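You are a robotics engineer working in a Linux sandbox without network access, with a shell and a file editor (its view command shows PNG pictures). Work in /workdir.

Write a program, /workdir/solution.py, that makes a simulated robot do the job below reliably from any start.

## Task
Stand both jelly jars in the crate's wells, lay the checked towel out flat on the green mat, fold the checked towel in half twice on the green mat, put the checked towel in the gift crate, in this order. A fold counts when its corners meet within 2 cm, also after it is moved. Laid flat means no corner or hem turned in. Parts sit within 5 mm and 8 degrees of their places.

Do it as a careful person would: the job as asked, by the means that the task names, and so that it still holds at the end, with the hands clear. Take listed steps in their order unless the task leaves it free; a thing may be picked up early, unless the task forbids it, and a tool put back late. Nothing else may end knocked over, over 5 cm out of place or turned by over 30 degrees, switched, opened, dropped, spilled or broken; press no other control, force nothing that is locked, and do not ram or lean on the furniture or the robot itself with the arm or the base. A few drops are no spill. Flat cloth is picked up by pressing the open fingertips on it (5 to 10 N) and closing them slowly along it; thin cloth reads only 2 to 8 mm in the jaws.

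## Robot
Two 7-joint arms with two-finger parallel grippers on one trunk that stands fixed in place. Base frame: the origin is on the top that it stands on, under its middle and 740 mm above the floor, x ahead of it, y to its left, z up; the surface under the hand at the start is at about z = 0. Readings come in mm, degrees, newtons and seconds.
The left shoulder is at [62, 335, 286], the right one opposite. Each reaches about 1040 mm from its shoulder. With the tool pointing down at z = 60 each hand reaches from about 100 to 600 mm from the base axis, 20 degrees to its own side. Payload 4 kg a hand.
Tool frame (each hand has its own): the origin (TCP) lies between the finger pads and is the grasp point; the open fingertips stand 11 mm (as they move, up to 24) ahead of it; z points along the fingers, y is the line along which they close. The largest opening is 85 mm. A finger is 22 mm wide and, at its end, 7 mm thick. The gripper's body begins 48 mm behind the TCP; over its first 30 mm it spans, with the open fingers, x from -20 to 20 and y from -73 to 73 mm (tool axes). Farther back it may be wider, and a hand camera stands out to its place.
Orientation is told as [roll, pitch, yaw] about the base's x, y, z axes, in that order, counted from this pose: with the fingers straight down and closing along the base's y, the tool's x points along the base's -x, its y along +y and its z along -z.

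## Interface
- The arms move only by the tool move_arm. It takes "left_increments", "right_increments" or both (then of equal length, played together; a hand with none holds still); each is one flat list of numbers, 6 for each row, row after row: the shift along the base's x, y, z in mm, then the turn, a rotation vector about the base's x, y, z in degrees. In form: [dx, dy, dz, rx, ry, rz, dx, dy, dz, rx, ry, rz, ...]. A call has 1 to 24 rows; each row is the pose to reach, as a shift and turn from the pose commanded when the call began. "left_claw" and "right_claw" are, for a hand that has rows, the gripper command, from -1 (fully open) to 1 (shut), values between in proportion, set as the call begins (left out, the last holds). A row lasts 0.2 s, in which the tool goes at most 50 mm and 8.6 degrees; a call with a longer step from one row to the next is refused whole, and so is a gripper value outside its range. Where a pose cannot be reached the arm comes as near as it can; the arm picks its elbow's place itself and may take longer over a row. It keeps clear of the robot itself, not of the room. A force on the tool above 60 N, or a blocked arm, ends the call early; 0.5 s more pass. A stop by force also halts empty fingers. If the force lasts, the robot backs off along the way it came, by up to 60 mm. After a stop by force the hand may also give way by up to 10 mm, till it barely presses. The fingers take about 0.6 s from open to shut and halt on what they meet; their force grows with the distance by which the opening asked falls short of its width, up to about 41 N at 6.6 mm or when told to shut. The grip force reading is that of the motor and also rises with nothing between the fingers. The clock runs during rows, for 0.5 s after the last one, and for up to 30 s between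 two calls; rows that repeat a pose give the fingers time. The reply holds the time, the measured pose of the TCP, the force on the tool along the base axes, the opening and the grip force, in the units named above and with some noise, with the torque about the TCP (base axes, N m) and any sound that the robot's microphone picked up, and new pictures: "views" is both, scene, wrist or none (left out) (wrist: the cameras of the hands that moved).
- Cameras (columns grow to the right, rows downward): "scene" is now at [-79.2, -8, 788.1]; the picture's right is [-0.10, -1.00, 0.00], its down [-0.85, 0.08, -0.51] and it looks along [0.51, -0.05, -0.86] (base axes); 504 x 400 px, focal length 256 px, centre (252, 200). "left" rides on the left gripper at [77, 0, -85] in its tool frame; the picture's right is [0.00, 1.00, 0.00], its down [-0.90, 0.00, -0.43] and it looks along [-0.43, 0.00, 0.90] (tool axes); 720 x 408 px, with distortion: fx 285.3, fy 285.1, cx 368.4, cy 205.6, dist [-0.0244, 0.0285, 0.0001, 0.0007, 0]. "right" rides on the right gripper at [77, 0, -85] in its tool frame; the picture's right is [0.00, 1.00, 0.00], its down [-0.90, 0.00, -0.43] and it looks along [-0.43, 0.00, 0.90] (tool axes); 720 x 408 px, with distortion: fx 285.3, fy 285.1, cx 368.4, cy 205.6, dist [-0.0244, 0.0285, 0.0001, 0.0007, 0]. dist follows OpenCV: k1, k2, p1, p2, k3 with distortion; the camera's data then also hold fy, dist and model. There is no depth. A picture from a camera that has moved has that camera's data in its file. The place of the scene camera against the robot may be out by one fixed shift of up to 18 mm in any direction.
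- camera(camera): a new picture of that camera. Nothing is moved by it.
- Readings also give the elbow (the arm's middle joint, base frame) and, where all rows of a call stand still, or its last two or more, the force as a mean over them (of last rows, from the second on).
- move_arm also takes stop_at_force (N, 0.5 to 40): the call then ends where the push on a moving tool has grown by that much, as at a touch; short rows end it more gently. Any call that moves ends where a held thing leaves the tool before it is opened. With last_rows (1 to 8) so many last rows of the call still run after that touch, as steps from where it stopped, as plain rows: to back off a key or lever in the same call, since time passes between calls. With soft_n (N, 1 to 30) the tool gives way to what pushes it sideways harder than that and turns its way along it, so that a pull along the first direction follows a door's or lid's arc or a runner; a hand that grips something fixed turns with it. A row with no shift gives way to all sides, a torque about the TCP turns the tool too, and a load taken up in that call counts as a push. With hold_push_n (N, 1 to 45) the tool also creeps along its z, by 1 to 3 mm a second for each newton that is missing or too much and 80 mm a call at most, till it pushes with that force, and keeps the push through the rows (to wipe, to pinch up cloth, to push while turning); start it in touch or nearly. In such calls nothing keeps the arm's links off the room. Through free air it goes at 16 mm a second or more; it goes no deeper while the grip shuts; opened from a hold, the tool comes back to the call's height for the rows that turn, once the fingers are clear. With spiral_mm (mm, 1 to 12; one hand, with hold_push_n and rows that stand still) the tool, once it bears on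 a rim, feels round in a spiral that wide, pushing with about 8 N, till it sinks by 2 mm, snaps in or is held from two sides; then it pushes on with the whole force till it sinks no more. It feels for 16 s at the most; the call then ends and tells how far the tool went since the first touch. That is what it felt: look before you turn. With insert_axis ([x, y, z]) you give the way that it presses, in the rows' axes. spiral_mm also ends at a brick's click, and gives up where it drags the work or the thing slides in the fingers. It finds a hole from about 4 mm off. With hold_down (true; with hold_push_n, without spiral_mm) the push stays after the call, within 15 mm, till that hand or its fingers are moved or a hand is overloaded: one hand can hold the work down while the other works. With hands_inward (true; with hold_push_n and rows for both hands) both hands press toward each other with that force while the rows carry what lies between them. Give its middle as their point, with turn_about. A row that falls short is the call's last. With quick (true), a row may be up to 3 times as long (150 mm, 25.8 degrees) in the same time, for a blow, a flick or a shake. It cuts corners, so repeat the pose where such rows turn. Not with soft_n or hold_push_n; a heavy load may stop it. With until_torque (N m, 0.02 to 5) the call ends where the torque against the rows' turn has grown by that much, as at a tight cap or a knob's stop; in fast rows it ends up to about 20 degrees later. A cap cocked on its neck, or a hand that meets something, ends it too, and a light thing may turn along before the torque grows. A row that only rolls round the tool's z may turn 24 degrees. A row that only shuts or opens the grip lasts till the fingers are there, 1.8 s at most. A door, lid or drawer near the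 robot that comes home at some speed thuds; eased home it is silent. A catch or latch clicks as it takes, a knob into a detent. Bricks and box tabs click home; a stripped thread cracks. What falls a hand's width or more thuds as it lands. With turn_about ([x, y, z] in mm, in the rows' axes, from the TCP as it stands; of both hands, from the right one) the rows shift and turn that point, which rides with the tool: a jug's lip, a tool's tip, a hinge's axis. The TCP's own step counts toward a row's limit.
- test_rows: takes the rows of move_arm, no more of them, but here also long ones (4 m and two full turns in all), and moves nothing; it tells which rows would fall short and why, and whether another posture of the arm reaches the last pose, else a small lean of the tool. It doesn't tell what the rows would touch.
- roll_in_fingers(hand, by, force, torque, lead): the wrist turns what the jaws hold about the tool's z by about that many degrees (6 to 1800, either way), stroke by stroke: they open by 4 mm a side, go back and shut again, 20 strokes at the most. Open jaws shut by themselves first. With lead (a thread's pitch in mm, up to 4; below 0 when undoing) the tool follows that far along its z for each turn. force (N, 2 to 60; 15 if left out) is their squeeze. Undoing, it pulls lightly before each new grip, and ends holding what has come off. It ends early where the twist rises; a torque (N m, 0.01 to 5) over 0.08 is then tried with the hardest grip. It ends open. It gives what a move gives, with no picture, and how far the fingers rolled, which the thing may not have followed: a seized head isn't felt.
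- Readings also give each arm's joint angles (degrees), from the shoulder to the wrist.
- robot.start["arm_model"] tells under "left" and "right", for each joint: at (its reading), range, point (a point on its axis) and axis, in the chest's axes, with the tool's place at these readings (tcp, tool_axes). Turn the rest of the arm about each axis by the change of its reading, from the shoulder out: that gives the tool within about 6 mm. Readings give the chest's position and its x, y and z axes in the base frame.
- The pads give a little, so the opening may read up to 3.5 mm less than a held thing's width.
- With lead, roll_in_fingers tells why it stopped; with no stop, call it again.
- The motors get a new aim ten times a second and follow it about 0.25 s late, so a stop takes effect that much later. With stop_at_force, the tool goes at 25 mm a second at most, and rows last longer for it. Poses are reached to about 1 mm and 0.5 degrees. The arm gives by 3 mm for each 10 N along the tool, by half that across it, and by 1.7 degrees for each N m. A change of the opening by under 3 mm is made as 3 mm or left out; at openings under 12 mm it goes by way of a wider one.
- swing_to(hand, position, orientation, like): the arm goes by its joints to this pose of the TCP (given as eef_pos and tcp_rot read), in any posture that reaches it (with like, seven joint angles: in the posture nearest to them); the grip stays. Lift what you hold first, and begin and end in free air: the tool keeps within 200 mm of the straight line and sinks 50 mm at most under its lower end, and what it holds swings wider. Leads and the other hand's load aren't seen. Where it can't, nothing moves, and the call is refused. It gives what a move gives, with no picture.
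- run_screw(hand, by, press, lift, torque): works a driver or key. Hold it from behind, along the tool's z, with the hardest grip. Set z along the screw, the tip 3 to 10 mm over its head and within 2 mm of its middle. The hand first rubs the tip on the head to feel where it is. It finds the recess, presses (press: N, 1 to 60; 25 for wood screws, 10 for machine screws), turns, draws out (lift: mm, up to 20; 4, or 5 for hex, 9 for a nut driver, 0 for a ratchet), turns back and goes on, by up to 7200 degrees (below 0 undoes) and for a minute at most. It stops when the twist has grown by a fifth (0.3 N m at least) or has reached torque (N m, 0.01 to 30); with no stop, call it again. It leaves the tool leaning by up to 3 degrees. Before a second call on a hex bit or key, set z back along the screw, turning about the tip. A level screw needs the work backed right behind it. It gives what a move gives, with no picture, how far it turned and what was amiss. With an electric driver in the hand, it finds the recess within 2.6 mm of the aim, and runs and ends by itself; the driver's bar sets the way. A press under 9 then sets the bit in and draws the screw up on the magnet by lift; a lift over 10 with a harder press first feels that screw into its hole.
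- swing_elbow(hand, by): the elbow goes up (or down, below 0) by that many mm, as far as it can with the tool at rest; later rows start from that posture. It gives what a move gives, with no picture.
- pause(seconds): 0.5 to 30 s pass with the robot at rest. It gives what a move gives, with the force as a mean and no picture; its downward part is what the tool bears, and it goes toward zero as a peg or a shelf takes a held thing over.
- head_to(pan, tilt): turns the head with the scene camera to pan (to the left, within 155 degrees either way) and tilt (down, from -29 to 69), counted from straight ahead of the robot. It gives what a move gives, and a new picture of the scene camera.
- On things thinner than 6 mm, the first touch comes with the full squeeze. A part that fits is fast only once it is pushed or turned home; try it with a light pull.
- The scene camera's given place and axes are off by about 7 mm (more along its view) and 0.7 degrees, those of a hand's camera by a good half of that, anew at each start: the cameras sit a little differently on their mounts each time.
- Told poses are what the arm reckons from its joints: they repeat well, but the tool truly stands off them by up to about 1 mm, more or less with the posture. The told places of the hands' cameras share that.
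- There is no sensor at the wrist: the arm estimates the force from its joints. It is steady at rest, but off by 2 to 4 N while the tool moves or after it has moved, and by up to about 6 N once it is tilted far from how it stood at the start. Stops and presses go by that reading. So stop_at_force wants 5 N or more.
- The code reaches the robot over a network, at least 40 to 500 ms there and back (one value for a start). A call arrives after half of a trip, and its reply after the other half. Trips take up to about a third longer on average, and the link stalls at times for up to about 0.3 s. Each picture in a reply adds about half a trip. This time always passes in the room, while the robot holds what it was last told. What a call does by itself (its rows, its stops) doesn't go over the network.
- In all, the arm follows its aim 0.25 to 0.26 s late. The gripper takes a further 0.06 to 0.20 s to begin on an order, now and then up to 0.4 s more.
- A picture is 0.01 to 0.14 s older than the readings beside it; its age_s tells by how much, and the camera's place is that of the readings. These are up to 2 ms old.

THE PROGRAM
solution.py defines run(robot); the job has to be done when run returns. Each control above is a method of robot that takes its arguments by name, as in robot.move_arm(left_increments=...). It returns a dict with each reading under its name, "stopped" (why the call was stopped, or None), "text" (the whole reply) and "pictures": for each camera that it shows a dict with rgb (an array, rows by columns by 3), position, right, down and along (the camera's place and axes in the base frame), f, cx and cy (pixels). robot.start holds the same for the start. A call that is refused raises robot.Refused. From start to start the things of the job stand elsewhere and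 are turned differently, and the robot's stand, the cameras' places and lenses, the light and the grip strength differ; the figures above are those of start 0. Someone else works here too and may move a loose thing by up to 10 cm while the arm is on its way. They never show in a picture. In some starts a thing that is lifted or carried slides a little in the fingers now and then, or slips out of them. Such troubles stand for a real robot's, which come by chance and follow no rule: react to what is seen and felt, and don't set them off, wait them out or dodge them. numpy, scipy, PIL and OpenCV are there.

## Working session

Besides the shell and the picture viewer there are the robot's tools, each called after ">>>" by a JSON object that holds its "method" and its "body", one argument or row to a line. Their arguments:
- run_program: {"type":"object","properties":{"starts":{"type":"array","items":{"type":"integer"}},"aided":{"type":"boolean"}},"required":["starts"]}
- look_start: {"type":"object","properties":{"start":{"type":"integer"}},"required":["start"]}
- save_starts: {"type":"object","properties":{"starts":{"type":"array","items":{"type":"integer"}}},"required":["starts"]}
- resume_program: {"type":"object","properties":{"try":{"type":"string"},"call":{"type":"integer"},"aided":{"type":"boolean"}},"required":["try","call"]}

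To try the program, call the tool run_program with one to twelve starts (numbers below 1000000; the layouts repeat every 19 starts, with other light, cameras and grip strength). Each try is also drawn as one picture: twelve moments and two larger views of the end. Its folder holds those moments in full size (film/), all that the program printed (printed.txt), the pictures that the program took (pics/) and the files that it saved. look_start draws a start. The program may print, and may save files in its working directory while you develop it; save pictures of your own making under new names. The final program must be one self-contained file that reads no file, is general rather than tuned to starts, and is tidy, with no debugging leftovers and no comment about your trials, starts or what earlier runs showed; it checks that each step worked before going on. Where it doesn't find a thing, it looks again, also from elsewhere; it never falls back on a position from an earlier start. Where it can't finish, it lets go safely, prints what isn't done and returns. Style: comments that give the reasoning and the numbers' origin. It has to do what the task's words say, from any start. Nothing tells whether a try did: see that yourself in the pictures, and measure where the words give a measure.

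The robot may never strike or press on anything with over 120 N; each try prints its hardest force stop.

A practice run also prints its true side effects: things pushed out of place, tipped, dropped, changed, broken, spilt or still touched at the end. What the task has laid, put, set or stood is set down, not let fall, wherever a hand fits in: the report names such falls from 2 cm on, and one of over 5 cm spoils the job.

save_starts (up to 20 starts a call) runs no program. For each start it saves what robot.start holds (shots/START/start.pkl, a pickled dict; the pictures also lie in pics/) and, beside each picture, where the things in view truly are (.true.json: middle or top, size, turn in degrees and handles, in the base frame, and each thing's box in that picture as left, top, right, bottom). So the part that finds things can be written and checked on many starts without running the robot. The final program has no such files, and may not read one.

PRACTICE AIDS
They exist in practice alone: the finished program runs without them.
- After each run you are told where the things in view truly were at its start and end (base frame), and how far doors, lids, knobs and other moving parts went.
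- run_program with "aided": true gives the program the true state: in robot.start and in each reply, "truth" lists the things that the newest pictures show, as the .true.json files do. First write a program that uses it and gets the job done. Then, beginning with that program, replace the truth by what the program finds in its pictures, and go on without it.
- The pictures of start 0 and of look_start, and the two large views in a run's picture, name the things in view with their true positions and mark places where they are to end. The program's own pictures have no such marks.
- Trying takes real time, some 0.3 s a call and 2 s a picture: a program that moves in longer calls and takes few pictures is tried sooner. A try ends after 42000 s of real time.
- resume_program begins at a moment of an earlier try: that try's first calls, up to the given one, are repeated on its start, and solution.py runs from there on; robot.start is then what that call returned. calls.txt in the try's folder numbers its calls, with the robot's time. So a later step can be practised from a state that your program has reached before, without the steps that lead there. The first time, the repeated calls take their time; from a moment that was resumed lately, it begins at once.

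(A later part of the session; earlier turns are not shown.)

View /workdir/view/m.png

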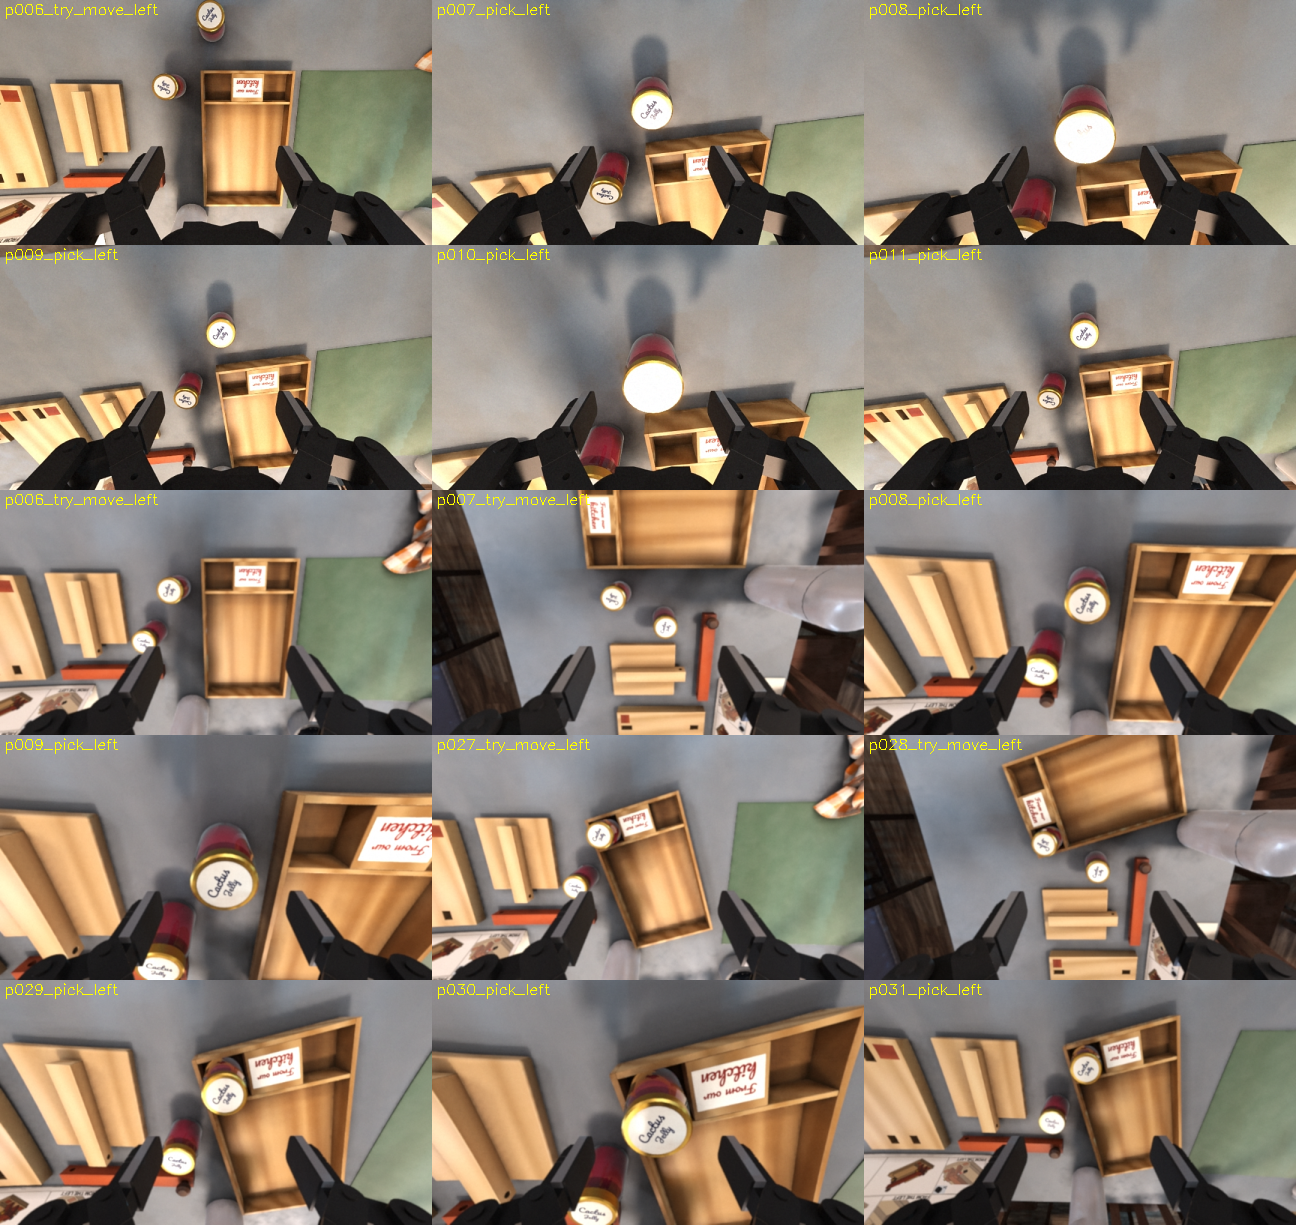

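```bash
cd /workdir; wc -l src/*; cat src/00_head.py src/10_view.py
```

```text
   52 src/00_head.py
  248 src/10_view.py
    2 src/15_kinds.py
  255 src/20_towel.py
  200 src/30_arms.py
  153 src/40_bench.py
  130 src/50_jars.py
  351 src/60_cloth.py
  205 src/65_fold.py
   31 src/70_run.py
 1627 total
"""Stand two jars in the crate's wells, spread the towel on the mat, fold it twice
and lay it in the crate. Lengths are in mm, angles in degrees, all in the base frame."""

import itertools

import cv2
import numpy as np
from scipy import ndimage
from scipy.optimize import least_squares
from scipy.spatial.transform import Rotation


class Box:
    """A kind of rectangular thing: its size, and the mix in which it stands out
    from the grey table by at least twice `contrast`."""

    def __init__(self, size, height, mix, contrast):
        self.size, self.height, self.mix, self.contrast = np.array(size), height, mix, contrast


WORK_AREA = ((0, -750), (800, 600))
FINGER_SHADOWS = [np.array([
    (232, 242), (278, 242), (278, 305), (232, 400), (505, 400), (452, 305), (452, 242), (498, 242),
    (545, 305), (600, 322), (720, 385), (720, 408), (0, 408), (0, 385), (130, 322), (185, 305)])]
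LABEL_RADIUS, LID_RADIUS = 21.0, 25.5

PERIOD = 36.0

HEM_PHASE = 13.7
TOWEL_LONG, TOWEL_SHORT = 436.0, 297.0
STRIPE_DEPTHS = np.array([TOWEL_LONG, TOWEL_SHORT]) / 2 % PERIOD + PERIOD / 4

HANDS = ("left", "right")
SIDE = {"left": 1, "right": -1}
FINGERS_DOWN = np.diag([-1.0, 1, -1])
FINGER = 23.0
WRIST = 310.0
CAMERA = np.array([77.0, 0, -85])
CAMERA_TILT = 25.5
NEAREST, FARTHEST = 272.0, 700.0
OPEN = 85.0
TRAVEL = 140.0

JAR_RADIUS, JAR_HEIGHT, JAR_GRASP = 28.0, 82.0, 41.0
CRATE_FLOOR = 5.0
WELLS = np.array([(136.5, -67), (136.5, 67)])
BAY_MIDDLE, BAY_SIZE = np.array([-34.0, 0]), np.array([267.0, 196])


class Setback(Exception):
    """A step did not come off; the message says what was seen or felt."""

# ---------------------------------------------------------------- pictures

def unit(v):
    v = np.asarray(v, float)
    return v / (np.linalg.norm(v, axis=-1, keepdims=True) + 1e-12)


def heading(degrees):
    return np.array([np.cos(np.radians(degrees)), np.sin(np.radians(degrees))])


def bearing(v):
    return np.degrees(np.arctan2(v[1], v[0]))


def left_of(v):
    return np.asarray(v)[..., ::-1] * [-1, 1]


def dist(a, b):
    return np.linalg.norm(np.subtract(a, b), axis=-1)


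def at_height(xy, z):
    xy = np.asarray(xy, float)
    return np.concatenate([xy, np.broadcast_to(z, xy.shape[:-1])[..., None]], -1)


def placed(pose, local):
    """Table points from points in the frame of a thing at pose (x, y, turn)."""
    along = heading(pose[2])
    return pose[:2] + np.asarray(local, float) @ [along, left_of(along)]


def local_to(pose, xy):
    along = heading(pose[2])
    return (np.asarray(xy, float) - pose[:2]) @ np.array([along, left_of(along)]).T


def wrapped(degrees, middle=0):
    return (degrees - middle + 180) % 360 - 180 + middle


def disc(radius):
    return cv2.getStructuringElement(cv2.MORPH_ELLIPSE, (2 * int(radius) + 1,) * 2)


def blur(image, sigma):
    return cv2.GaussianBlur(np.asarray(image, np.float32), (0, 0), sigma)


class View:
    """A picture and its camera. Colours are compared as logarithms of channel
    ratios, which shadows and exposure leave alone."""

    def __init__(self, picture, camera, mount=np.zeros(6)):
        self.camera = camera
        self.told_place = np.array(picture["position"], float)
        self.told_axes = np.array([picture[k] for k in ("right", "down", "along")], float)
        self.focal = np.array([picture["f"], picture.get("fy", picture["f"])])
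        self.centre = np.array([picture["cx"], picture["cy"]])
        self.lens = list(picture.get("dist", [0.0] * 5))
        self.rgb = np.asarray(picture["rgb"], np.float32)
        self.clear = np.ones(self.rgb.shape[:2], np.float32)
        if camera != "scene":
            for finger in FINGER_SHADOWS:
                cv2.fillPoly(self.clear, [finger], 0.0)
        self.set_mount(mount)

    def set_mount(self, mount):
        """Correct the told pose by a shift (mm) and turn (degrees) in camera axes."""
        self.place = self.told_place + mount[:3] @ self.told_axes
        self.axes = Rotation.from_rotvec(mount[3:], degrees=True).as_matrix() @ self.told_axes

    def pixels(self, points):
        ray = (points - self.place) @ self.axes.T
        x, y = np.moveaxis(ray[..., :2] / np.maximum(ray[..., 2:], 1.0), -1, 0)
        k1, k2, p1, p2, k3 = self.lens
        r = np.minimum(x * x + y * y, 4.0)
        radial = 1 + r * (k1 + r * (k2 + r * k3))
        return self.centre + self.focal * np.stack(
            [x * radial + 2 * p1 * x * y + p2 * (r + 2 * x * x),
             y * radial + 2 * p2 * x * y + p1 * (r + 2 * y * y)], -1)

    def sample(self, points):
        """The colours at a 2-D array of base points, and which of them are in sight."""
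        uv = self.pixels(points).astype(np.float32)
        rgb = cv2.remap(self.rgb, uv, None, cv2.INTER_LINEAR, borderMode=cv2.BORDER_REPLICATE)
        return rgb, cv2.remap(self.clear, uv, None, cv2.INTER_LINEAR) > 0.99


def log_ratio(rgb, over, under):
    # The offset keeps the grain of dark pixels from looking like colour.
    return np.log((rgb[..., over] + 6) / (rgb[..., under] + 6))


def share(rgb, mix):
    """A mix of the channels relative to the brightness."""
    return rgb @ np.float32(mix) / (rgb.mean(-1) + 6)


class Plan:
    """A view redrawn as seen from straight above on the plane at height z;
    columns run along x and rows along y."""

    def __init__(self, view, low, high, z, step):
        self.low, self.step = np.array(low, float), step
        xs, ys = (np.arange(a, b, step) for a, b in zip(low, high))
        self.xy = np.stack(np.meshgrid(xs, ys), -1)
        self.rgb, self.seen = view.sample(at_height(self.xy, z))

    def read(self, image, xy):
        index = (np.asarray(xy) - self.low) / self.step
        flat = ndimage.map_coordinates(np.asarray(image, np.float32),
                                       index.reshape(-1, 2).T[::-1], order=1)
        return flat.reshape(index.shape[:-1])

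    def inside(self, pose, size):
        return (np.abs(local_to(pose, self.xy)) < np.asarray(size) / 2).all(-1)


# ---------------------------------------------------------------- mat, crate and jars

def find_box(view, kind):
    """The rough pose of the mat or the crate: a patch of its size and colour
    with another colour all round it. None if there is none in the picture."""
    plan = Plan(view, *WORK_AREA, kind.height / 2, 5.0)
    tone = share(plan.rgb, kind.mix)
    vote = np.where(plan.seen, np.clip(tone / kind.contrast - 1, -1, 1), 0)
    reach = np.arange(-70, 71) * plan.step
    grid = np.stack(np.meshgrid(reach, reach), -1)
    best, pose = 0.8, None
    for turn in range(-45, 46, 5):
        out = np.abs(grid @ np.array([heading(turn), left_of(heading(turn))]).T) - kind.size / 2
        patch, border = out.max(-1) < 0, np.abs(out.max(-1) - 20) < 12
        score = cv2.filter2D(vote, -1, patch / patch.sum() - border / border.sum(),
                             borderType=cv2.BORDER_CONSTANT)
        if score.max() > best:
            best, pose = score.max(), np.r_[plan.xy.reshape(-1, 2)[score.argmax()], turn]
    return pose


def box_outline(kind):
    """Points along a box's upper outer edge in its own frame, and their outward normals."""
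    points, normals = [], []
    for normal in np.array([[1.0, 0], [0, 1], [-1, 0], [0, -1]]):
        half = np.abs(left_of(normal)) @ kind.size / 2 - 12
        run = np.arange(-half, half, 8.0)[:, None]
        points += list(normal * kind.size / 2 + run * left_of(normal))
        normals += [normal] * len(run)
    return np.array(points), np.array(normals)


def find_steps(view, mix, points, outward, z, reach, least):
    """How far along `outward` from each point a mix of the channels drops most
    steeply, and whether it drops there by the share `least` of the brightness."""
    offsets = np.arange(-reach - 4, reach + 4.1, 0.5)
    rgb, seen = view.sample(at_height(points[:, None] + offsets[:, None] * outward[:, None], z))
    level = ndimage.gaussian_filter1d(rgb @ np.float32(mix), 2, axis=1)
    drop = level[:, :-10] - level[:, 10:]
    # The centre of the slope, unlike its peak, stays put in a grainy picture.
    slope = np.maximum(-np.gradient(level, axis=1), 0) ** 2
    slope *= np.abs(np.arange(len(offsets)) - 5 - drop.argmax(1)[:, None]) <= 6
    good = seen.all(1) & (drop.max(1) > least * rgb.mean((1, 2)))
    return slope @ offsets / (slope.sum(1) + 1e-9), good


def fit_boxes(views, boxes, mounts=None):
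    """Refine the poses in `boxes` (kind: pose) on their outlines in the views and,
    if `mounts` is given, the hand cameras' mounting errors with them: seen from
    opposite sides, a mounting error shifts an outline in opposite directions.
    Returns for each box how many points fit to a pixel, in the direction that has fewer."""
    kinds, cameras = list(boxes), list(mounts or {})

    def unpack(x):
        for i, kind in enumerate(kinds):
            boxes[kind] = x[3 * i:3 * i + 3].copy()
        for camera, mount in zip(cameras, x[3 * len(kinds):].reshape(-1, 6)):
            mounts[camera] = mount.copy()
        for view in views:
            if view.camera in cameras:
                view.set_mount(mounts[view.camera])

    def misfits(x):
        unpack(x)
        return [((view.pixels(at_height(placed(boxes[kind], local), z)) - found) * across).sum(-1)
                for view, kind, local, z, found, across in edges]

    def residuals(x):
        # The cameras are told to within about 4 mm and 0.4 degrees.
        prior = x[3 * len(kinds):].reshape(-1, 6) / [3, 3, 5, 0.4, 0.4, 0.4]
        misfit = np.concatenate(misfits(x))
        return np.r_[misfit / (1 + (misfit / slack) ** 2) ** 0.35, prior.ravel()]

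    x = np.concatenate([boxes[k] for k in kinds] + [mounts[c] for c in cameras])
    for reach, slack in ((22, 4.0), (8, 1.0), (4, 0.5)):
        edges = []
        for view, kind in itertools.product(views, kinds):
            local, normals = box_outline(kind)
            points = placed(boxes[kind], local)
            outward = placed(boxes[kind], normals) - boxes[kind][:2]
            # Where the camera sees a wall from outside, the outline is that wall's foot.
            z = kind.height * (((view.place[:2] - points) * outward).sum(1) < 0)
            shift, good = find_steps(view, kind.mix, points, outward, z[:, None], reach, kind.contrast)
            found = points + shift[:, None] * outward
            uv = view.pixels(at_height(found, z))
            across = left_of(unit(view.pixels(at_height(found + left_of(outward), z)) - uv))
            edges.append((view, kind, local[good], z[good], uv[good], across[good]))
        if sum(len(edge[2]) for edge in edges) < 20:
            return dict.fromkeys(kinds, 0)
        x = least_squares(residuals, x, x_scale="jac", max_nfev=15).x
    fitting = {kind: np.zeros(2) for kind in kinds}
    for (_, kind, local, *_), misfit in zip(edges, misfits(x)):
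        fitting[kind] += (np.abs(local[np.abs(misfit) < 1]) == kind.size / 2).sum(0)
    return {kind: counts.min() for kind, counts in fitting.items()}


def find_lids(view, low, high, z):
    """The centres of the jar lids at height z: a white label in a gold ring. Glare
    can bleach part of the ring, and there the white ends at the lid's edge instead."""
    plan = Plan(view, low, high, z, 2.0)
    yellow = share(plan.rgb, (0.5, 0.5, -1))
    x, y = np.meshgrid(*[np.arange(-15, 16) * plan.step] * 2)
    radius, sector = np.hypot(x, y), (np.arctan2(y, x) / np.pi * 4) // 1 % 8
    gold = []
    for k in range(8):
        ring = (sector == k) & (radius > LABEL_RADIUS) & (radius < LID_RADIUS)
        label = (sector == k) & (np.abs(radius - LABEL_RADIUS + 6) < 3)
        gold.append(cv2.filter2D(yellow, -1, ring / ring.sum() - label / label.sum()))
    gold = np.sort(gold, 0)
    score = np.minimum(gold, 0.4).mean(0) * (gold[0] > -0.1)
    score *= cv2.erode(plan.seen.astype(np.uint8), disc(13))
    spokes = heading(np.arange(0, 360, 7.5)).T
    nudges = np.stack(np.meshgrid(*[np.arange(-6, 6.1, 0.25)] * 2), -1).reshape(-1, 1, 2)
    lids = []
    for centre in plan.xy[(score > 0.12) & (score == cv2.dilate(score, disc(15)))]:
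        for _ in range(2):
            start = centre + (LABEL_RADIUS + 2) * spokes
            shift, good = find_steps(view, (-0.2, 0, 1), start, spokes, z, 5, 0.1)
            radii = dist(start + shift[:, None] * spokes, centre + nudges)
            off = np.minimum(np.abs(radii - LABEL_RADIUS), np.abs(radii - LID_RADIUS) + 0.2)
            best = (np.minimum(off, 1.5) ** 2 * good).sum(1).argmin()
            centre = centre + nudges[best, 0]
        if (good & (off[best] < 1.2)).mean() > 0.65 and all(dist(centre, c) > 30 for c in lids):
            lids.append(centre)
    return lids
```

```bash
cd /workdir; cat src/15_kinds.py src/20_towel.py
```

```text
MAT = Box((390.0, 540.0), 2.0, (-0.6, 1, -0.4), 0.1)
CRATE = Box((347.0, 208.0), 40.0, (1, 0, -1), 0.3)
# ---------------------------------------------------------------- the towel

class Towel:
    """The towel's outline in one view, and which stretches of it are hems."""

    STEP = 2.0  # spacing of the outline's points

    def __init__(self, view, centre, z, keep_out=()):
        plan = self.plan = Plan(view, np.subtract(centre, (400, 420)), np.add(centre, (400, 420)),
                                z, 1.25)
        self.dye = blur(log_ratio(plan.rgb, 0, 2), 0.8)
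        self.mask = self.segment(keep_out)
        self.area = self.mask.sum() * plan.step ** 2
        if self.area > 0:
            self.trace()

    def segment(self, keep_out):
        """The dark checks show as dots of dye that nothing else on the table has.
        All three shades are equally bright in the red channel, so the region is
        grown from the dots up to the strongest edge in that channel."""
        plan, px = self.plan, 1 / self.plan.step
        free = plan.seen.copy()
        for pose, size in keep_out:
            free &= ~plan.inside(pose, size)
        yellow = blur(log_ratio(plan.rgb, 1, 2), 2 * px)
        dots = cv2.morphologyEx(yellow, cv2.MORPH_TOPHAT, disc(15 * px)) > 0.25
        dots &= free & (log_ratio(plan.rgb, 0, 1) > 0.2) & (plan.rgb[..., 0] > 60)
        dots = cv2.morphologyEx(dots.astype(np.uint8), cv2.MORPH_OPEN, disc(2 * px))
        groups, count = ndimage.label(ndimage.distance_transform_edt(1 - dots) < 24 * px)
        if dots.sum() < 600 * px * px:
            return np.zeros_like(free)
        sizes = [ndimage.label(dots * (groups == k + 1))[1] for k in range(count)]
        dots = dots * (groups == np.argmax(sizes) + 1)
        away = ndimage.distance_transform_edt(1 - dots) * plan.step
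        red = blur(plan.rgb[..., 0], 1)
        bright = red / (blur(red * dots, 20 * px) / (blur(dots, 20 * px) + 1e-6) + 1)
        # Overexposed orange turns yellow-green, but the mat is far darker.
        green = (blur(share(plan.rgb, MAT.mix), 1) > MAT.contrast) & (bright < 0.75)
        grey = (away > 35) & (away < 80) & free & ~green
        cast = np.percentile(self.dye[grey], 30) if grey.sum() > 500 else 0.0
        warm = (self.dye > cast + 0.3) & (bright > 0.7) & (away < 28) & ~green & free
        cool = (self.dye < cast + 0.08) & (bright < 0.9)
        seeds = np.zeros(free.shape, np.int32)
        seeds[cv2.erode((green | cool | (bright < 0.4)).astype(np.uint8), disc(1)) > 0] = 1
        seeds[away > 34] = 1
        seeds[cv2.erode(warm.astype(np.uint8), disc(2)) > 0] = 2
        # What is out of sight seeds neither side, and its black border lets nothing through.
        relief = np.repeat((red * free).astype(np.uint8)[..., None], 3, -1)
        grown = (cv2.watershed(relief, seeds * free) == 2) & free
        grown = cv2.morphologyEx(grown.astype(np.uint8), cv2.MORPH_CLOSE, disc(3))
        parts, count = ndimage.label(cv2.morphologyEx(grown, cv2.MORPH_OPEN, disc(2)))
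        if count == 0:
            return np.zeros_like(free)
        return ndimage.binary_fill_holes(parts == np.bincount(parts.ravel())[1:].argmax() + 1)

    def trace(self):
        plan = self.plan
        contour = max(cv2.findContours(self.mask.astype(np.uint8), cv2.RETR_EXTERNAL,
                                       cv2.CHAIN_APPROX_NONE)[0], key=len)
        if cv2.contourArea(contour, True) < 0:
            contour = contour[::-1]
        line = ndimage.gaussian_filter1d(plan.low + contour[:, 0] * plan.step, 1.5, 0, mode="wrap")
        along = np.r_[0, np.cumsum(dist(line, np.roll(line, -1, 0)))]
        even = np.arange(0, along[-1], self.STEP)
        line = np.stack([np.interp(even, along[:-1], c, period=along[-1]) for c in line.T], -1)
        self.tangent = unit(np.roll(line, -6, 0) - np.roll(line, 6, 0))
        inward = left_of(self.tangent)
        # The mask ends one pixel short of the edge.
        self.line = line - plan.step * inward
        self.cut = plan.read(plan.seen, self.line - 5 * inward) < 0.5

        # Beside a hem the stripes run parallel to the outline, and a dyed stripe
        # begins right at the hem or half a period in. Folds cut the checks anywhere.
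        depth = np.arange(3, 3 + PERIOD, 1.5)
        strip = np.minimum(plan.read(self.dye, self.line[:, None] + depth[:, None] * inward[:, None]), 1.6)
        strip -= strip.mean(1, keepdims=True)
        span = int(PERIOD / self.STEP)
        wave = ndimage.uniform_filter1d(strip @ np.exp(-2j * np.pi * depth / PERIOD), span, mode="wrap")
        power = ndimage.uniform_filter1d((strip ** 2).sum(1), span, mode="wrap")
        wave *= np.exp(2j * np.pi * HEM_PHASE / PERIOD) / np.sqrt(power * len(depth) / 2 + 1e-6)
        self.wave = wave
        self.hem = np.where(self.cut, 0, wave.real - 0.5 * np.sign(wave.real) * np.minimum(
            np.abs(wave.imag), 2 * np.abs(wave.real)))

    def stretch(self, index, start, end):
        """Indices of the outline from `start` to `end` mm past a point (before it if negative)."""
        steps = np.arange(abs(start), abs(end), self.STEP) / self.STEP
        return (index + np.sign(end) * steps).astype(int) % len(self.line)

    def tips(self):
        """The places where the outline turns outward sharply."""
        line = self.line
        back, on = unit(np.roll(line, 12, 0) - line), unit(np.roll(line, -12, 0) - line)
        turn = np.degrees(np.arctan2((left_of(-back) * on).sum(1), (-back * on).sum(1)))
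        peaks = (turn > 35) & (turn == ndimage.maximum_filter1d(turn, 35, mode="wrap"))
        found = [self.tip_at(i) for i in np.flatnonzero(peaks) if not self.cut[i]]
        found.sort(key=lambda tip: -tip.quality)
        return [tip for i, tip in enumerate(found)
                if all(dist(tip.point, better.point) > 30 for better in found[:i])]

    def tip_at(self, index):
        """A tip is a corner of the towel where two hems meet at a right angle. The
        hems are also tried further out, past a curled or turned-in end."""
        point = self.line[index]
        near = self.plan.xy[self.mask]
        tip = Tip(point, unit(near[dist(near, point) < 55].mean(0) - point))
        for start, end, worth in ((10, 64, 1.0), (35, 95, 0.8), (60, 120, 0.6)):
            sides = [self.stretch(index, sign * start, sign * end) for sign in (1, -1)]
            lines = [fit_line(self.line[side]) for side in sides]
            hems = np.array([direction for _, direction in lines])
            hemlike = min(abs(self.hem[side[7:]].mean()) for side in sides)
            if hemlike < 0.55 or left_of(hems[0]) @ hems[1] < np.cos(np.radians(20)):
                continue
            corner = crossing(*lines)
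            gap = dist(self.line, corner).min()
            quality = worth * np.clip((40 - gap) / 34, 0, 1)
            if quality > tip.quality:
                tip = Tip(corner, unit(hems.sum(0)), hems, quality, gap)
        return tip

    def hem_ends(self):
        """Points 16 mm short of where a hem leaves the outline; gaps of 20 mm are bridged."""
        found = []
        for sign in (1, -1):
            hem = ndimage.maximum_filter1d(sign * self.hem > 0.55, 11, mode="wrap")
            hem = ndimage.minimum_filter1d(hem, 11 + 16, mode="wrap")
            found += [Tip(self.line[i], left_of(self.tangent[i]))
                      for i in np.flatnonzero(hem != np.roll(hem, 1))]
        return found

    def hem_between(self, a, b):
        """How much of the straight way from a to b has a hem beside it."""
        along = unit(b - a)
        local = (self.line - a) @ np.array([along, left_of(along)]).T
        beside = (local[:, 0] > 0) & (local[:, 0] < dist(a, b)) & (np.abs(local[:, 1]) < 35)
        beside &= np.abs(self.tangent @ along) > 0.9
        return abs(self.hem[beside & (np.abs(self.hem) > 0.55)].sum()) * self.STEP

    def quad(self):
        """The corners of the four straight sides that fit the outline best, in the
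        order near right, far right, far left, near left."""
        corners = cv2.boxPoints(cv2.minAreaRect(self.line.astype(np.float32))).astype(float)
        middle = corners.mean(0)
        corners = np.array(sorted(corners, key=lambda c: bearing(c - middle)))
        for band in (25, 8):
            lines = []
            for a, b in zip(corners, np.roll(corners, -1, 0)):
                along = unit(b - a)
                local = (self.line - a) @ np.array([along, left_of(along)]).T
                side = (np.abs(local[:, 1]) < band) & (self.tangent @ along > 0.8)
                lines.append(fit_line(self.line[side]) if side.sum() > 10 else (a, along))
            corners = np.array([crossing(lines[i - 1], lines[i]) for i in range(4)])
        return corners

    def halfway(self, a, b, inset):
        """The point `inset` inside the side from corner a to corner b that halves the cloth.
        The checks are centred on the towel, so it is on the nearest edge of a stripe,
        even where a ruffled end makes the outline's middle a few mm out."""
        along = unit(b - a)
        point = (a + b) / 2 + 25 * left_of(along)
        run, band = np.arange(-PERIOD, PERIOD, 1.0), np.arange(-9, 9, 2.0)
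        strip = self.plan.read(self.dye, point + run[:, None, None] * along + band[:, None] * left_of(along))
        strip = np.minimum(strip, 1.6).mean(1)
        dyed = np.angle((strip - strip.mean()) @ np.exp(2j * np.pi * run / PERIOD)) * PERIOD / (2 * np.pi)
        return self.inside_edge(point + (dyed % (PERIOD / 2) - PERIOD / 4) * along, left_of(along), inset)

    def inside_edge(self, point, inward, inset):
        """The point, moved along `inward` to lie `inset` inside the outline a finger's width around."""
        local = local_to(np.r_[point, bearing(inward)], self.line)
        edge = (np.abs(local[:, 1]) < 14) & (np.abs(local[:, 0]) < 60)
        if not edge.any():
            raise Setback("the towel's edge is not straight")
        return point + (np.percentile(local[edge, 0], 25) + inset) * inward

    def corner_frame(self, number):
        """A corner of the quad, and the ways from it along the long and the short side."""
        corners = self.quad()
        return corners[number], unit(corners[[3 - number, number ^ 1]] - corners[number])

    def stripes(self, corner, ways):
        """The two sets of stripes near a corner: the direction across each, and how
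        far from the corner the middle of a dyed stripe lies, give or take whole periods."""
        offsets = self.plan.xy - corner
        weight = np.maximum(1 - (dist(offsets, 56 * ways.sum(0)) / 48) ** 2, 0)
        near = weight > 0
        dye = np.minimum(self.dye[near], 1.6)
        dye = weight[near] * (dye - np.average(dye, weights=weight[near]))
        normals, depths = [], []
        for way in ways:
            trials = heading(bearing(way) + np.arange(-12, 12.1, 0.5)).T
            waves = dye @ np.exp(2j * np.pi / PERIOD * offsets[near] @ trials.T)
            best = np.abs(waves).argmax()
            normals.append(trials[best])
            depths.append(np.angle(waves[best]) * PERIOD / (2 * np.pi))
        return np.array(normals), np.array(depths)

    def first_stripes(self, number):
        """Which of the two possible depths the first dyed stripes have at a corner of the flat towel."""
        _, depths = self.stripes(*self.corner_frame(number))
        return STRIPE_DEPTHS + PERIOD / 2 * np.round((depths - STRIPE_DEPTHS) / (PERIOD / 2))

    def top_corner(self, number, first_stripes):
        """Where the top layer's own corner lies. Against the layers below its edge
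        hardly shows, but its checks tell, if it is at most 28 mm inside the outline."""
        corner, ways = self.corner_frame(number)
        normals, depths = self.stripes(corner, ways)
        return corner + np.linalg.solve(normals, (depths - first_stripes + 8) % PERIOD - 8)


class Tip:
    """A point of the outline; `quality` runs from 0 for a mere fold to 1 for a
    corner of the towel that lies flat, and `gap` is how much of a corner is missing."""

    def __init__(self, point, inward, hems=(), quality=0.0, gap=0.0):
        self.point, self.inward, self.hems, self.quality, self.gap = point, inward, hems, quality, gap

    def hem_towards(self, other):
        """The hem that runs from this corner to another point, if one does."""
        along = unit(other.point - self.point)
        return next((hem for hem in self.hems if hem @ along > np.cos(np.radians(20))), None)


def fit_line(points):
    """A point on the line through the points and its direction, from first to last."""
    fit = cv2.fitLine(points.astype(np.float32), cv2.DIST_L1, 0, 0.01, 0.01).ravel().astype(float)
    return fit[2:], fit[:2] * (1 if fit[:2] @ (points[-1] - points[0]) >= 0 else -1)


def crossing(first, second):
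    (a, u), (b, v) = first, second
    return a + u * ((b - a) @ left_of(v)) / (u @ left_of(v) + 1e-9)


def ranked_pairs(towel):
    """Pairs of places to hold the towel up by, the most promising first.

    Held by two corners of a hem it hangs flat. Held by one corner and a point
    on one of its hems, that corner's other hem hangs straight and offers two
    corners next time. Held by any two far points, it trails a corner. A hem
    that is not in sight all the way may have a flap on it, which stays draped over it."""
    pairs = []
    for a, b in itertools.combinations(towel.tips() + towel.hem_ends(), 2):
        span = dist(a.point, b.point)
        if span < 190:
            continue
        ends = [p.quality * (p.hem_towards(q) is not None) for p, q in ((a, b), (b, a))]
        if span > TOWEL_LONG + 25:
            ends = [0, 0]
        long = span > TOWEL_SHORT + 35
        uncovered = min(towel.hem_between(a.point, b.point) / (0.85 * span - 25), 1) ** 2
        worth = max(ends) * (800 if long else 400) + min(ends) * (400 if span > TOWEL_SHORT - 35 else 100)
        score = span * (0.8 + 0.6 * uncovered) + worth * (0.3 + 0.7 * uncovered)
        pairs.append((score, a, b))
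    return sorted(pairs, key=lambda pair: -pair[0])
```

```bash
cd /workdir; cat src/30_arms.py src/40_bench.py
```

```text
# ---------------------------------------------------------------- moving the arms

def hand_pose(xy, z, yaw, lean=(0, 0)):
    """A pose is the place of the shut fingertips, the hand's yaw, and how far the
    wrist leans from upright towards x and y. The fingers close across the yaw's heading."""
    return np.array([xy[0], xy[1], z, yaw, lean[0], lean[1]], float)


def shifted(pose, by=(0, 0), z=None):
    return hand_pose(pose[:2] + by, pose[2] if z is None else z, pose[3], pose[4:])


def tool_frame(pose):
    lean = Rotation.from_rotvec([-pose[5], pose[4], 0], degrees=True)
    axes = (lean * Rotation.from_euler("z", pose[3], degrees=True)).as_matrix() @ FINGERS_DOWN
    return pose[:3] - FINGER * axes[:, 2], axes


def camera_pose(xy, z, yaw, pitch):
    """The pose that puts a hand's camera at a place; at CAMERA_TILT it looks straight down."""
    pose = hand_pose((0, 0), 0, yaw, pitch * heading(yaw))
    tcp, axes = tool_frame(pose)
    pose[:3] = np.r_[xy, z] - tcp - axes @ CAMERA
    return pose


def wrist_offset(hand, pose):
    """The way from the shoulder to the wrist, whose length the elbow limits."""
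    lean = np.radians(np.hypot(*pose[4:]))
    up = np.r_[np.sin(lean) * unit(pose[4:]), np.cos(lean)]
    return pose[:3] + (FINGER + WRIST) * up - (62, 335 * SIDE[hand], 286)


def in_reach(hand, pose, margin=6):
    span = np.linalg.norm(wrist_offset(hand, pose))
    return NEAREST + margin < span < FARTHEST - margin


def leaned_into_reach(hand, pose):
    pose = pose.copy()
    while not in_reach(hand, pose, 0) and np.hypot(*pose[4:]) < 55:
        offset = wrist_offset(hand, pose)
        step = unit(offset[:2]) * (0.5 if np.linalg.norm(offset) < 2 * NEAREST else -0.5)
        pose[4:] += step
        if step @ offset[:2] < 0 and np.linalg.norm(offset[:2]) < 50:
            break
    return pose


def level_pose(hand, xy, z, yaw):
    """The most upright pose in reach that keeps both fingertips level, or None.
    Leaning far towards the camera's side would lower the camera onto the table."""
    for lean in sorted(range(-24 - int(z / 2.5), 46), key=abs):
        pose = hand_pose(xy, z, yaw, lean * heading(yaw))
        if in_reach(hand, pose):
            return pose
    return None


def gap_between(poses):
    """The room between the two hands, each taken as the balls of HAND_HULL."""
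    left, right = (tcp + HAND_HULL[:, :3] @ axes.T for tcp, axes in map(tool_frame, poses.values()))
    return (dist(left[:, None], right) - HAND_HULL[:, 3:] - HAND_HULL[:, 3]).min()


def subdivided(ways, step, turn):
    """Waypoints (hands by points by 6) with points put in between, in step for all hands."""
    points = [ways[:, 0]]
    for a, b in zip(np.moveaxis(ways[:, :-1], 1, 0), np.moveaxis(ways[:, 1:], 1, 0)):
        angle = np.abs(b[:, 3] - a[:, 3]) + dist(a[:, 4:], b[:, 4:])
        count = int(max(dist(a[:, :3], b[:, :3]).max() / step, angle.max() / turn)) + 1
        points += list(np.linspace(a, b, count + 1)[1:])
    return np.stack(points, 1)


def increments(frames, origin):
    """Rows for the robot. Turns are counted on past half a circle, so that the
    way from row to row is the short one."""
    rows, last = [], np.zeros(3)
    for tcp, axes in frames:
        turn = Rotation.from_matrix(axes @ origin[1].T).as_rotvec(degrees=True)
        last = min(turn, turn - 360 * unit(turn), key=lambda option: dist(option, last))
        rows += [*(tcp - origin[0]), *last]
    return [float(value) for value in rows]


HAND_HULL = np.array([(0, 0, z, 48) for z in range(-90, -340, -40)]
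                     + [(0, y, -55, 25) for y in (-42, 0, 42)] + [(75, 0, -95, 30)], float)
ELBOW_OUT = {"left": [-10, 25, -45, 90, 18, 75, 55], "right": [-45, 25, -50, 90, 22, 75, 55]}


class Arms:
    """Moves the hands along paths: a dict that gives a list of poses for each hand."""

    def __init__(self, robot):
        self.robot, self.reading = robot, robot.start

    def frame(self, hand):
        turn = Rotation.from_euler("xyz", self.reading[hand + "_tcp_rot"], degrees=True)
        return np.array(self.reading[hand + "_eef_pos"], float), turn.as_matrix() @ FINGERS_DOWN

    def pose(self, hand):
        tcp, axes = self.frame(hand)
        tip, up = tcp + FINGER * axes[:, 2], -axes[:, 2]
        lean = unit(up[:2]) * np.degrees(np.arccos(min(up[2], 1)))
        upright = Rotation.from_rotvec([lean[1], -lean[0], 0], degrees=True).apply(-axes[:, 0])
        return hand_pose(tip, tip[2], wrapped(bearing(upright), 130 * SIDE[hand]), lean)

    def width(self, hand):
        return self.reading[hand + "_grip_width"]

    def force(self, hand):
        return self.reading[hand + "_contact_force"][2]

    def rows(self, paths, step, turn):
        """The poses of each hand row by row, leaned where the arm needs it."""
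        count = max(map(len, paths.values())) + 1
        ways = [[self.pose(hand), *path] for hand, path in paths.items()]
        ways = subdivided(np.array([way + way[-1:] * (count - len(way)) for way in ways]), step, turn)
        for hand, way in zip(paths, ways):
            way[1:] = np.reshape([leaned_into_reach(hand, pose) for pose in way[1:]], (-1, 6))
        return dict(zip(paths, subdivided(ways, step, turn)[:, 1:]))

    def can_follow(self, paths):
        step = 120
        while max(map(len, (rows := self.rows(paths, step, step / 2)).values())) > 24:
            step *= 1.3
        try:
            reply = self.robot.test_rows(**{
                hand + "_increments": increments(map(tool_frame, way), self.frame(hand))
                for hand, way in rows.items()})
        except self.robot.Refused:
            return False
        return "fall short" not in reply["text"]

    def move(self, paths, openings=None, step=45, rest=0, views=None, **options):
        """Follow the paths, at most `step` mm a row, then stand for `rest` rows. The
        openings are set at the outset. Returns False where a guarded move is stopped."""
        rows = self.rows({hand: path or [self.pose(hand)] for hand, path in paths.items()}, step, 8.2)
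        frames = {hand: [tool_frame(pose) for pose in [*way, *way[-1:].repeat(rest, 0)]]
                  for hand, way in rows.items()}
        origins = {hand: self.frame(hand) for hand in paths}
        for hand, opening in (openings or {}).items():
            options[hand + "_claw"] = 1 - 2 * opening / OPEN
        count = max(map(len, frames.values()))
        for first in range(0, count, 24):
            for hand, way in frames.items():
                options[hand + "_increments"] = increments(way[first:first + 24], origins[hand])
                origins[hand] = way[first:first + 24][-1]
            if views and first + 24 >= count:
                options["views"] = views
            self.reading = self.robot.move_arm(**options)
            if self.reading["stopped"] and not ("hold_push_n" in options and "left the tool" in self.reading["stopped"]):
                if "stop_at_force" in options:
                    return False
                raise Setback(self.reading["stopped"])
        if "hold_push_n" not in options:
            for hand, way in rows.items():
                # The first move after a press ends a few mm off in height.
                if (np.abs(self.pose(hand) - way[-1]) > (8, 8, 15, 6, 6, 6)).any():
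                    raise Setback(f"the {hand} hand fell short")
        return True

    def press(self, hands, force, **options):
        """Creep down until each hand bears on what is below it. The push outlasts the call."""
        for _ in range(3):
            self.move(dict.fromkeys(hands, []), rest=5, hold_push_n=force, **options)
            if all(self.force(hand) > force - 2 for hand in hands):
                return

    def try_move(self, *args, **options):
        """For the way out of a setback, where a further stop is no reason to stay."""
        try:
            return self.move(*args, **options)
        except (Setback, self.robot.Refused):
            return False

    def swing(self, hand, pose):
        """Go to a pose with the elbow up and outward. Rows let it drift, in the end
        into the other arm's way or round behind the shoulder."""
        tcp, axes = tool_frame(pose)
        turn = Rotation.from_matrix(axes @ FINGERS_DOWN).as_euler("xyz", degrees=True)
        drift = np.subtract(self.reading[hand + "_joint angles"], ELBOW_OUT[hand])[:3]
        if dist(tcp, self.frame(hand)[0]) > 10 or np.abs(drift).max() > 30:
            try:
                self.reading = self.robot.swing_to(hand=hand, position=tcp.tolist(),
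                                                   orientation=turn.tolist(), like=ELBOW_OUT[hand])
            except self.robot.Refused:
                self.try_move(self.over({hand: pose}))

    def over(self, poses):
        """Paths that rise clear of jars and cloth, cross over and come down to the poses."""
        paths = {}
        for hand, pose in poses.items():
            start, end = (shifted(p, z=max(p[2], TRAVEL)) for p in (self.pose(hand), pose))
            # The turn is over before the hands come close to each other.
            paths[hand] = [start, np.r_[0.3 * start[:3] + 0.7 * end[:3], end[3:]], end, pose]
        return paths


# ---------------------------------------------------------------- looking around

class Bench:
    """What is known of the table: the poses of mat and crate and the cameras' errors."""

    def __init__(self, arms):
        self.arms = arms
        self.mounts = {hand: np.zeros(6) for hand in HANDS}
        self.boxes, self.edge = {}, None

    @property
    def mat(self):
        return self.boxes[MAT]

    @property
    def crate(self):
        return self.boxes[CRATE]

    def view(self, camera):
        return View(self.arms.reading["pictures"][camera], camera, self.mounts.get(camera, np.zeros(6)))

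    def look(self, poses):
        arms, openings = self.arms, dict.fromkeys(poses, OPEN)
        if not arms.try_move(arms.over(poses), openings, rest=1, views="wrist"):
            self.park()
            arms.move(arms.over(poses), openings, rest=1, views="wrist")
        return {hand: self.view(hand) for hand in poses}

    def parked(self, hand):
        """A pose high over the hand's own side, out of the other one's way and sight."""
        y = self.mat[1] + 130 if MAT in self.boxes else 0
        return hand_pose((420, y + 290 * SIDE[hand]), 260, 90 * SIDE[hand])

    def aside(self):
        """A pose of the left hand that leaves the crate to the right one."""
        return hand_pose(self.crate[:2] + (130, 340), 300, 90)

    def park(self):
        for hand in HANDS:
            self.arms.swing(hand, self.parked(hand))

    def search(self, hand):
        """Views of a hand's half of the table from ever new places."""
        other, = set(HANDS) - {hand}
        for x, y in ((330, 280), (540, 280), (540, 40), (330, 40), (330, 480), (520, 480)):
            eye = camera_pose((x, y * SIDE[hand]), 430, 90 * SIDE[hand], 10)
            yield self.look({hand: eye, other: self.parked(other)})[hand]

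    def find(self, kind, views, hand):
        """Take a box's pose from the first view in which its outline fits, looking on if need be."""
        for view in itertools.chain(views, self.search(hand)):
            if kind in self.boxes and self.refit(kind, self.boxes[kind], view):
                return
            if self.refit(kind, find_box(view, kind), view):
                return
        raise Setback("the mat or the crate is nowhere to be seen")

    def refit(self, kind, guess, view):
        # Outline points are 8 mm apart, so this asks for 10 cm of edge in each direction.
        fresh = {kind: guess}
        if guess is None or fit_boxes([view], fresh)[kind] < 12:
            return False
        self.boxes.update(fresh)
        return True

    def survey(self):
        """Find mat and crate, then see each from the opposite side to correct the cameras."""
        self.park()
        views = self.look({hand: camera_pose((390, 270 * SIDE[hand]), 470, 0, 22) for hand in HANDS})
        self.find(MAT, [views["right"], views["left"]], "right")
        self.find(CRATE, [views["left"], views["right"]], "left")
        again = self.look({"left": camera_pose(self.crate[:2] + (150, 10), 380, 180, 8),
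                           "right": camera_pose(self.mat[:2] + (170, -60), 380, -180, 8)})
        fitting = fit_boxes([*views.values(), *again.values()], self.boxes, self.mounts)
        self.find_edge([again["right"], views["right"]])
        note("survey", list(fitting.values()), self.mat, self.crate, self.mounts, self.edge)

    def find_edge(self, views):
        """Where, across the mat, the table ends on the right: its grey gives way to the brown floor."""
        guess = -MAT.size[1] / 2 - 48
        points = placed(self.mat, [(x, guess) for x in range(0, 190, 8)])
        outward = np.tile(heading(self.mat[2] - 90), (len(points), 1))
        for view in itertools.chain(views, self.search("right")):
            shift, good = find_steps(view, (-1, 0, 1), points, outward, 0, 36, 0.1)
            if good.sum() > 10 and np.subtract(*np.percentile(shift[good], (75, 25))) < 3:
                self.edge = guess - np.median(shift[good]) - 2
                return
        raise Setback("the table's edge is nowhere to be seen")

    def look_at_crate(self):
        """A view of the crate, which is found anew in it, as it may have been moved."""
        eye = camera_pose(placed(self.crate, (150, 60)), 420, 180, 12)
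        view = self.look({"left": eye, "right": self.parked("right")})["left"]
        self.find(CRATE, [view], "left")
        return view

    def clear_of_crate(self, pose):
        """Whether fingertips, gripper body and camera stay off the crate and its jars."""
        tcp, axes = tool_frame(pose)
        hull = [(0, y, FINGER) for y in (-30, 30)] + [(0, y, -48) for y in (-73, 73)]
        hull += [(CAMERA[0] + 15, y, CAMERA[2] + 15) for y in (-45, 0, 45)]
        points = tcp + np.array(hull) @ axes.T
        local = local_to(self.crate, points[:, :2])
        on_crate = (np.abs(local) < CRATE.size / 2 + 18).all(1) & (points[:, 2] < CRATE.height + 12)
        on_jar = (dist(local[:, None], WELLS).min(1) < JAR_RADIUS + 25) & (points[:, 2] < JAR_HEIGHT + 20)
        return not (on_crate | on_jar).any()

    def framing(self, hand, points):
        """The lowest camera pose that shows the points between the picture's top and the fingers."""
        options = []
        for turn, pitch in itertools.product((0, 90, 180), (26, 20, 12, 4, -4)):
            yaw = turn * SIDE[hand]
            local = local_to(np.array([0, 0, yaw]), points)
            low, high = local.min(0), local.max(0)
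            top, bottom = np.tan(np.radians(np.array([-34, 6.5]) + CAMERA_TILT - pitch))
            height = max((high - low)[0] / (bottom - top), (high - low)[1] / 2.1, 340)
            place = placed(np.array([0, 0, yaw]), (low[0] - top * height, (low + high)[1] / 2))
            pose = camera_pose(place, height, yaw, pitch)
            cost = height + 0.4 * abs(yaw - self.arms.pose(hand)[3]) + 1.5 * (26 - pitch)
            cramped = wrist_offset(hand, pose)[0] < 80 or not in_reach(hand, pose)
            options.append((cost + 1000 * cramped, len(options), pose))
        for _, _, pose in sorted(options):
            if self.arms.can_follow(self.arms.over({hand: pose, "left": self.parked("left")})):
                return pose
        raise Setback("no camera can be brought over the towel")

    def towel_in(self, view, centre, z):
        return Towel(view, centre, z, [(self.crate, CRATE.size + 24)])

    def look_at_towel(self, expected, z=3.0):
        """The towel, whole, where the points `expected` say or wherever else it lies."""
        elsewhere = self.search("right")
        for _ in range(8):
            if expected is None:
                view, centre = next(elsewhere, None), self.mat[:2] + (150, 0)
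                if view is None:
                    break
            else:
                view = self.look({"right": self.framing("right", expected),
                                  "left": self.parked("left")})["right"]
                centre = np.mean(expected, 0)
            towel = self.towel_in(view, centre, z)
            if towel.area < 0.05 * TOWEL_LONG * TOWEL_SHORT:
                expected = None
            elif towel.cut.any() or expected is None:
                beyond = towel.line - left_of(towel.tangent) * np.where(towel.cut, 70, 25)[:, None]
                expected = beyond
            else:
                self.park()
                return towel
        raise Setback("the towel is nowhere to be seen whole")
```

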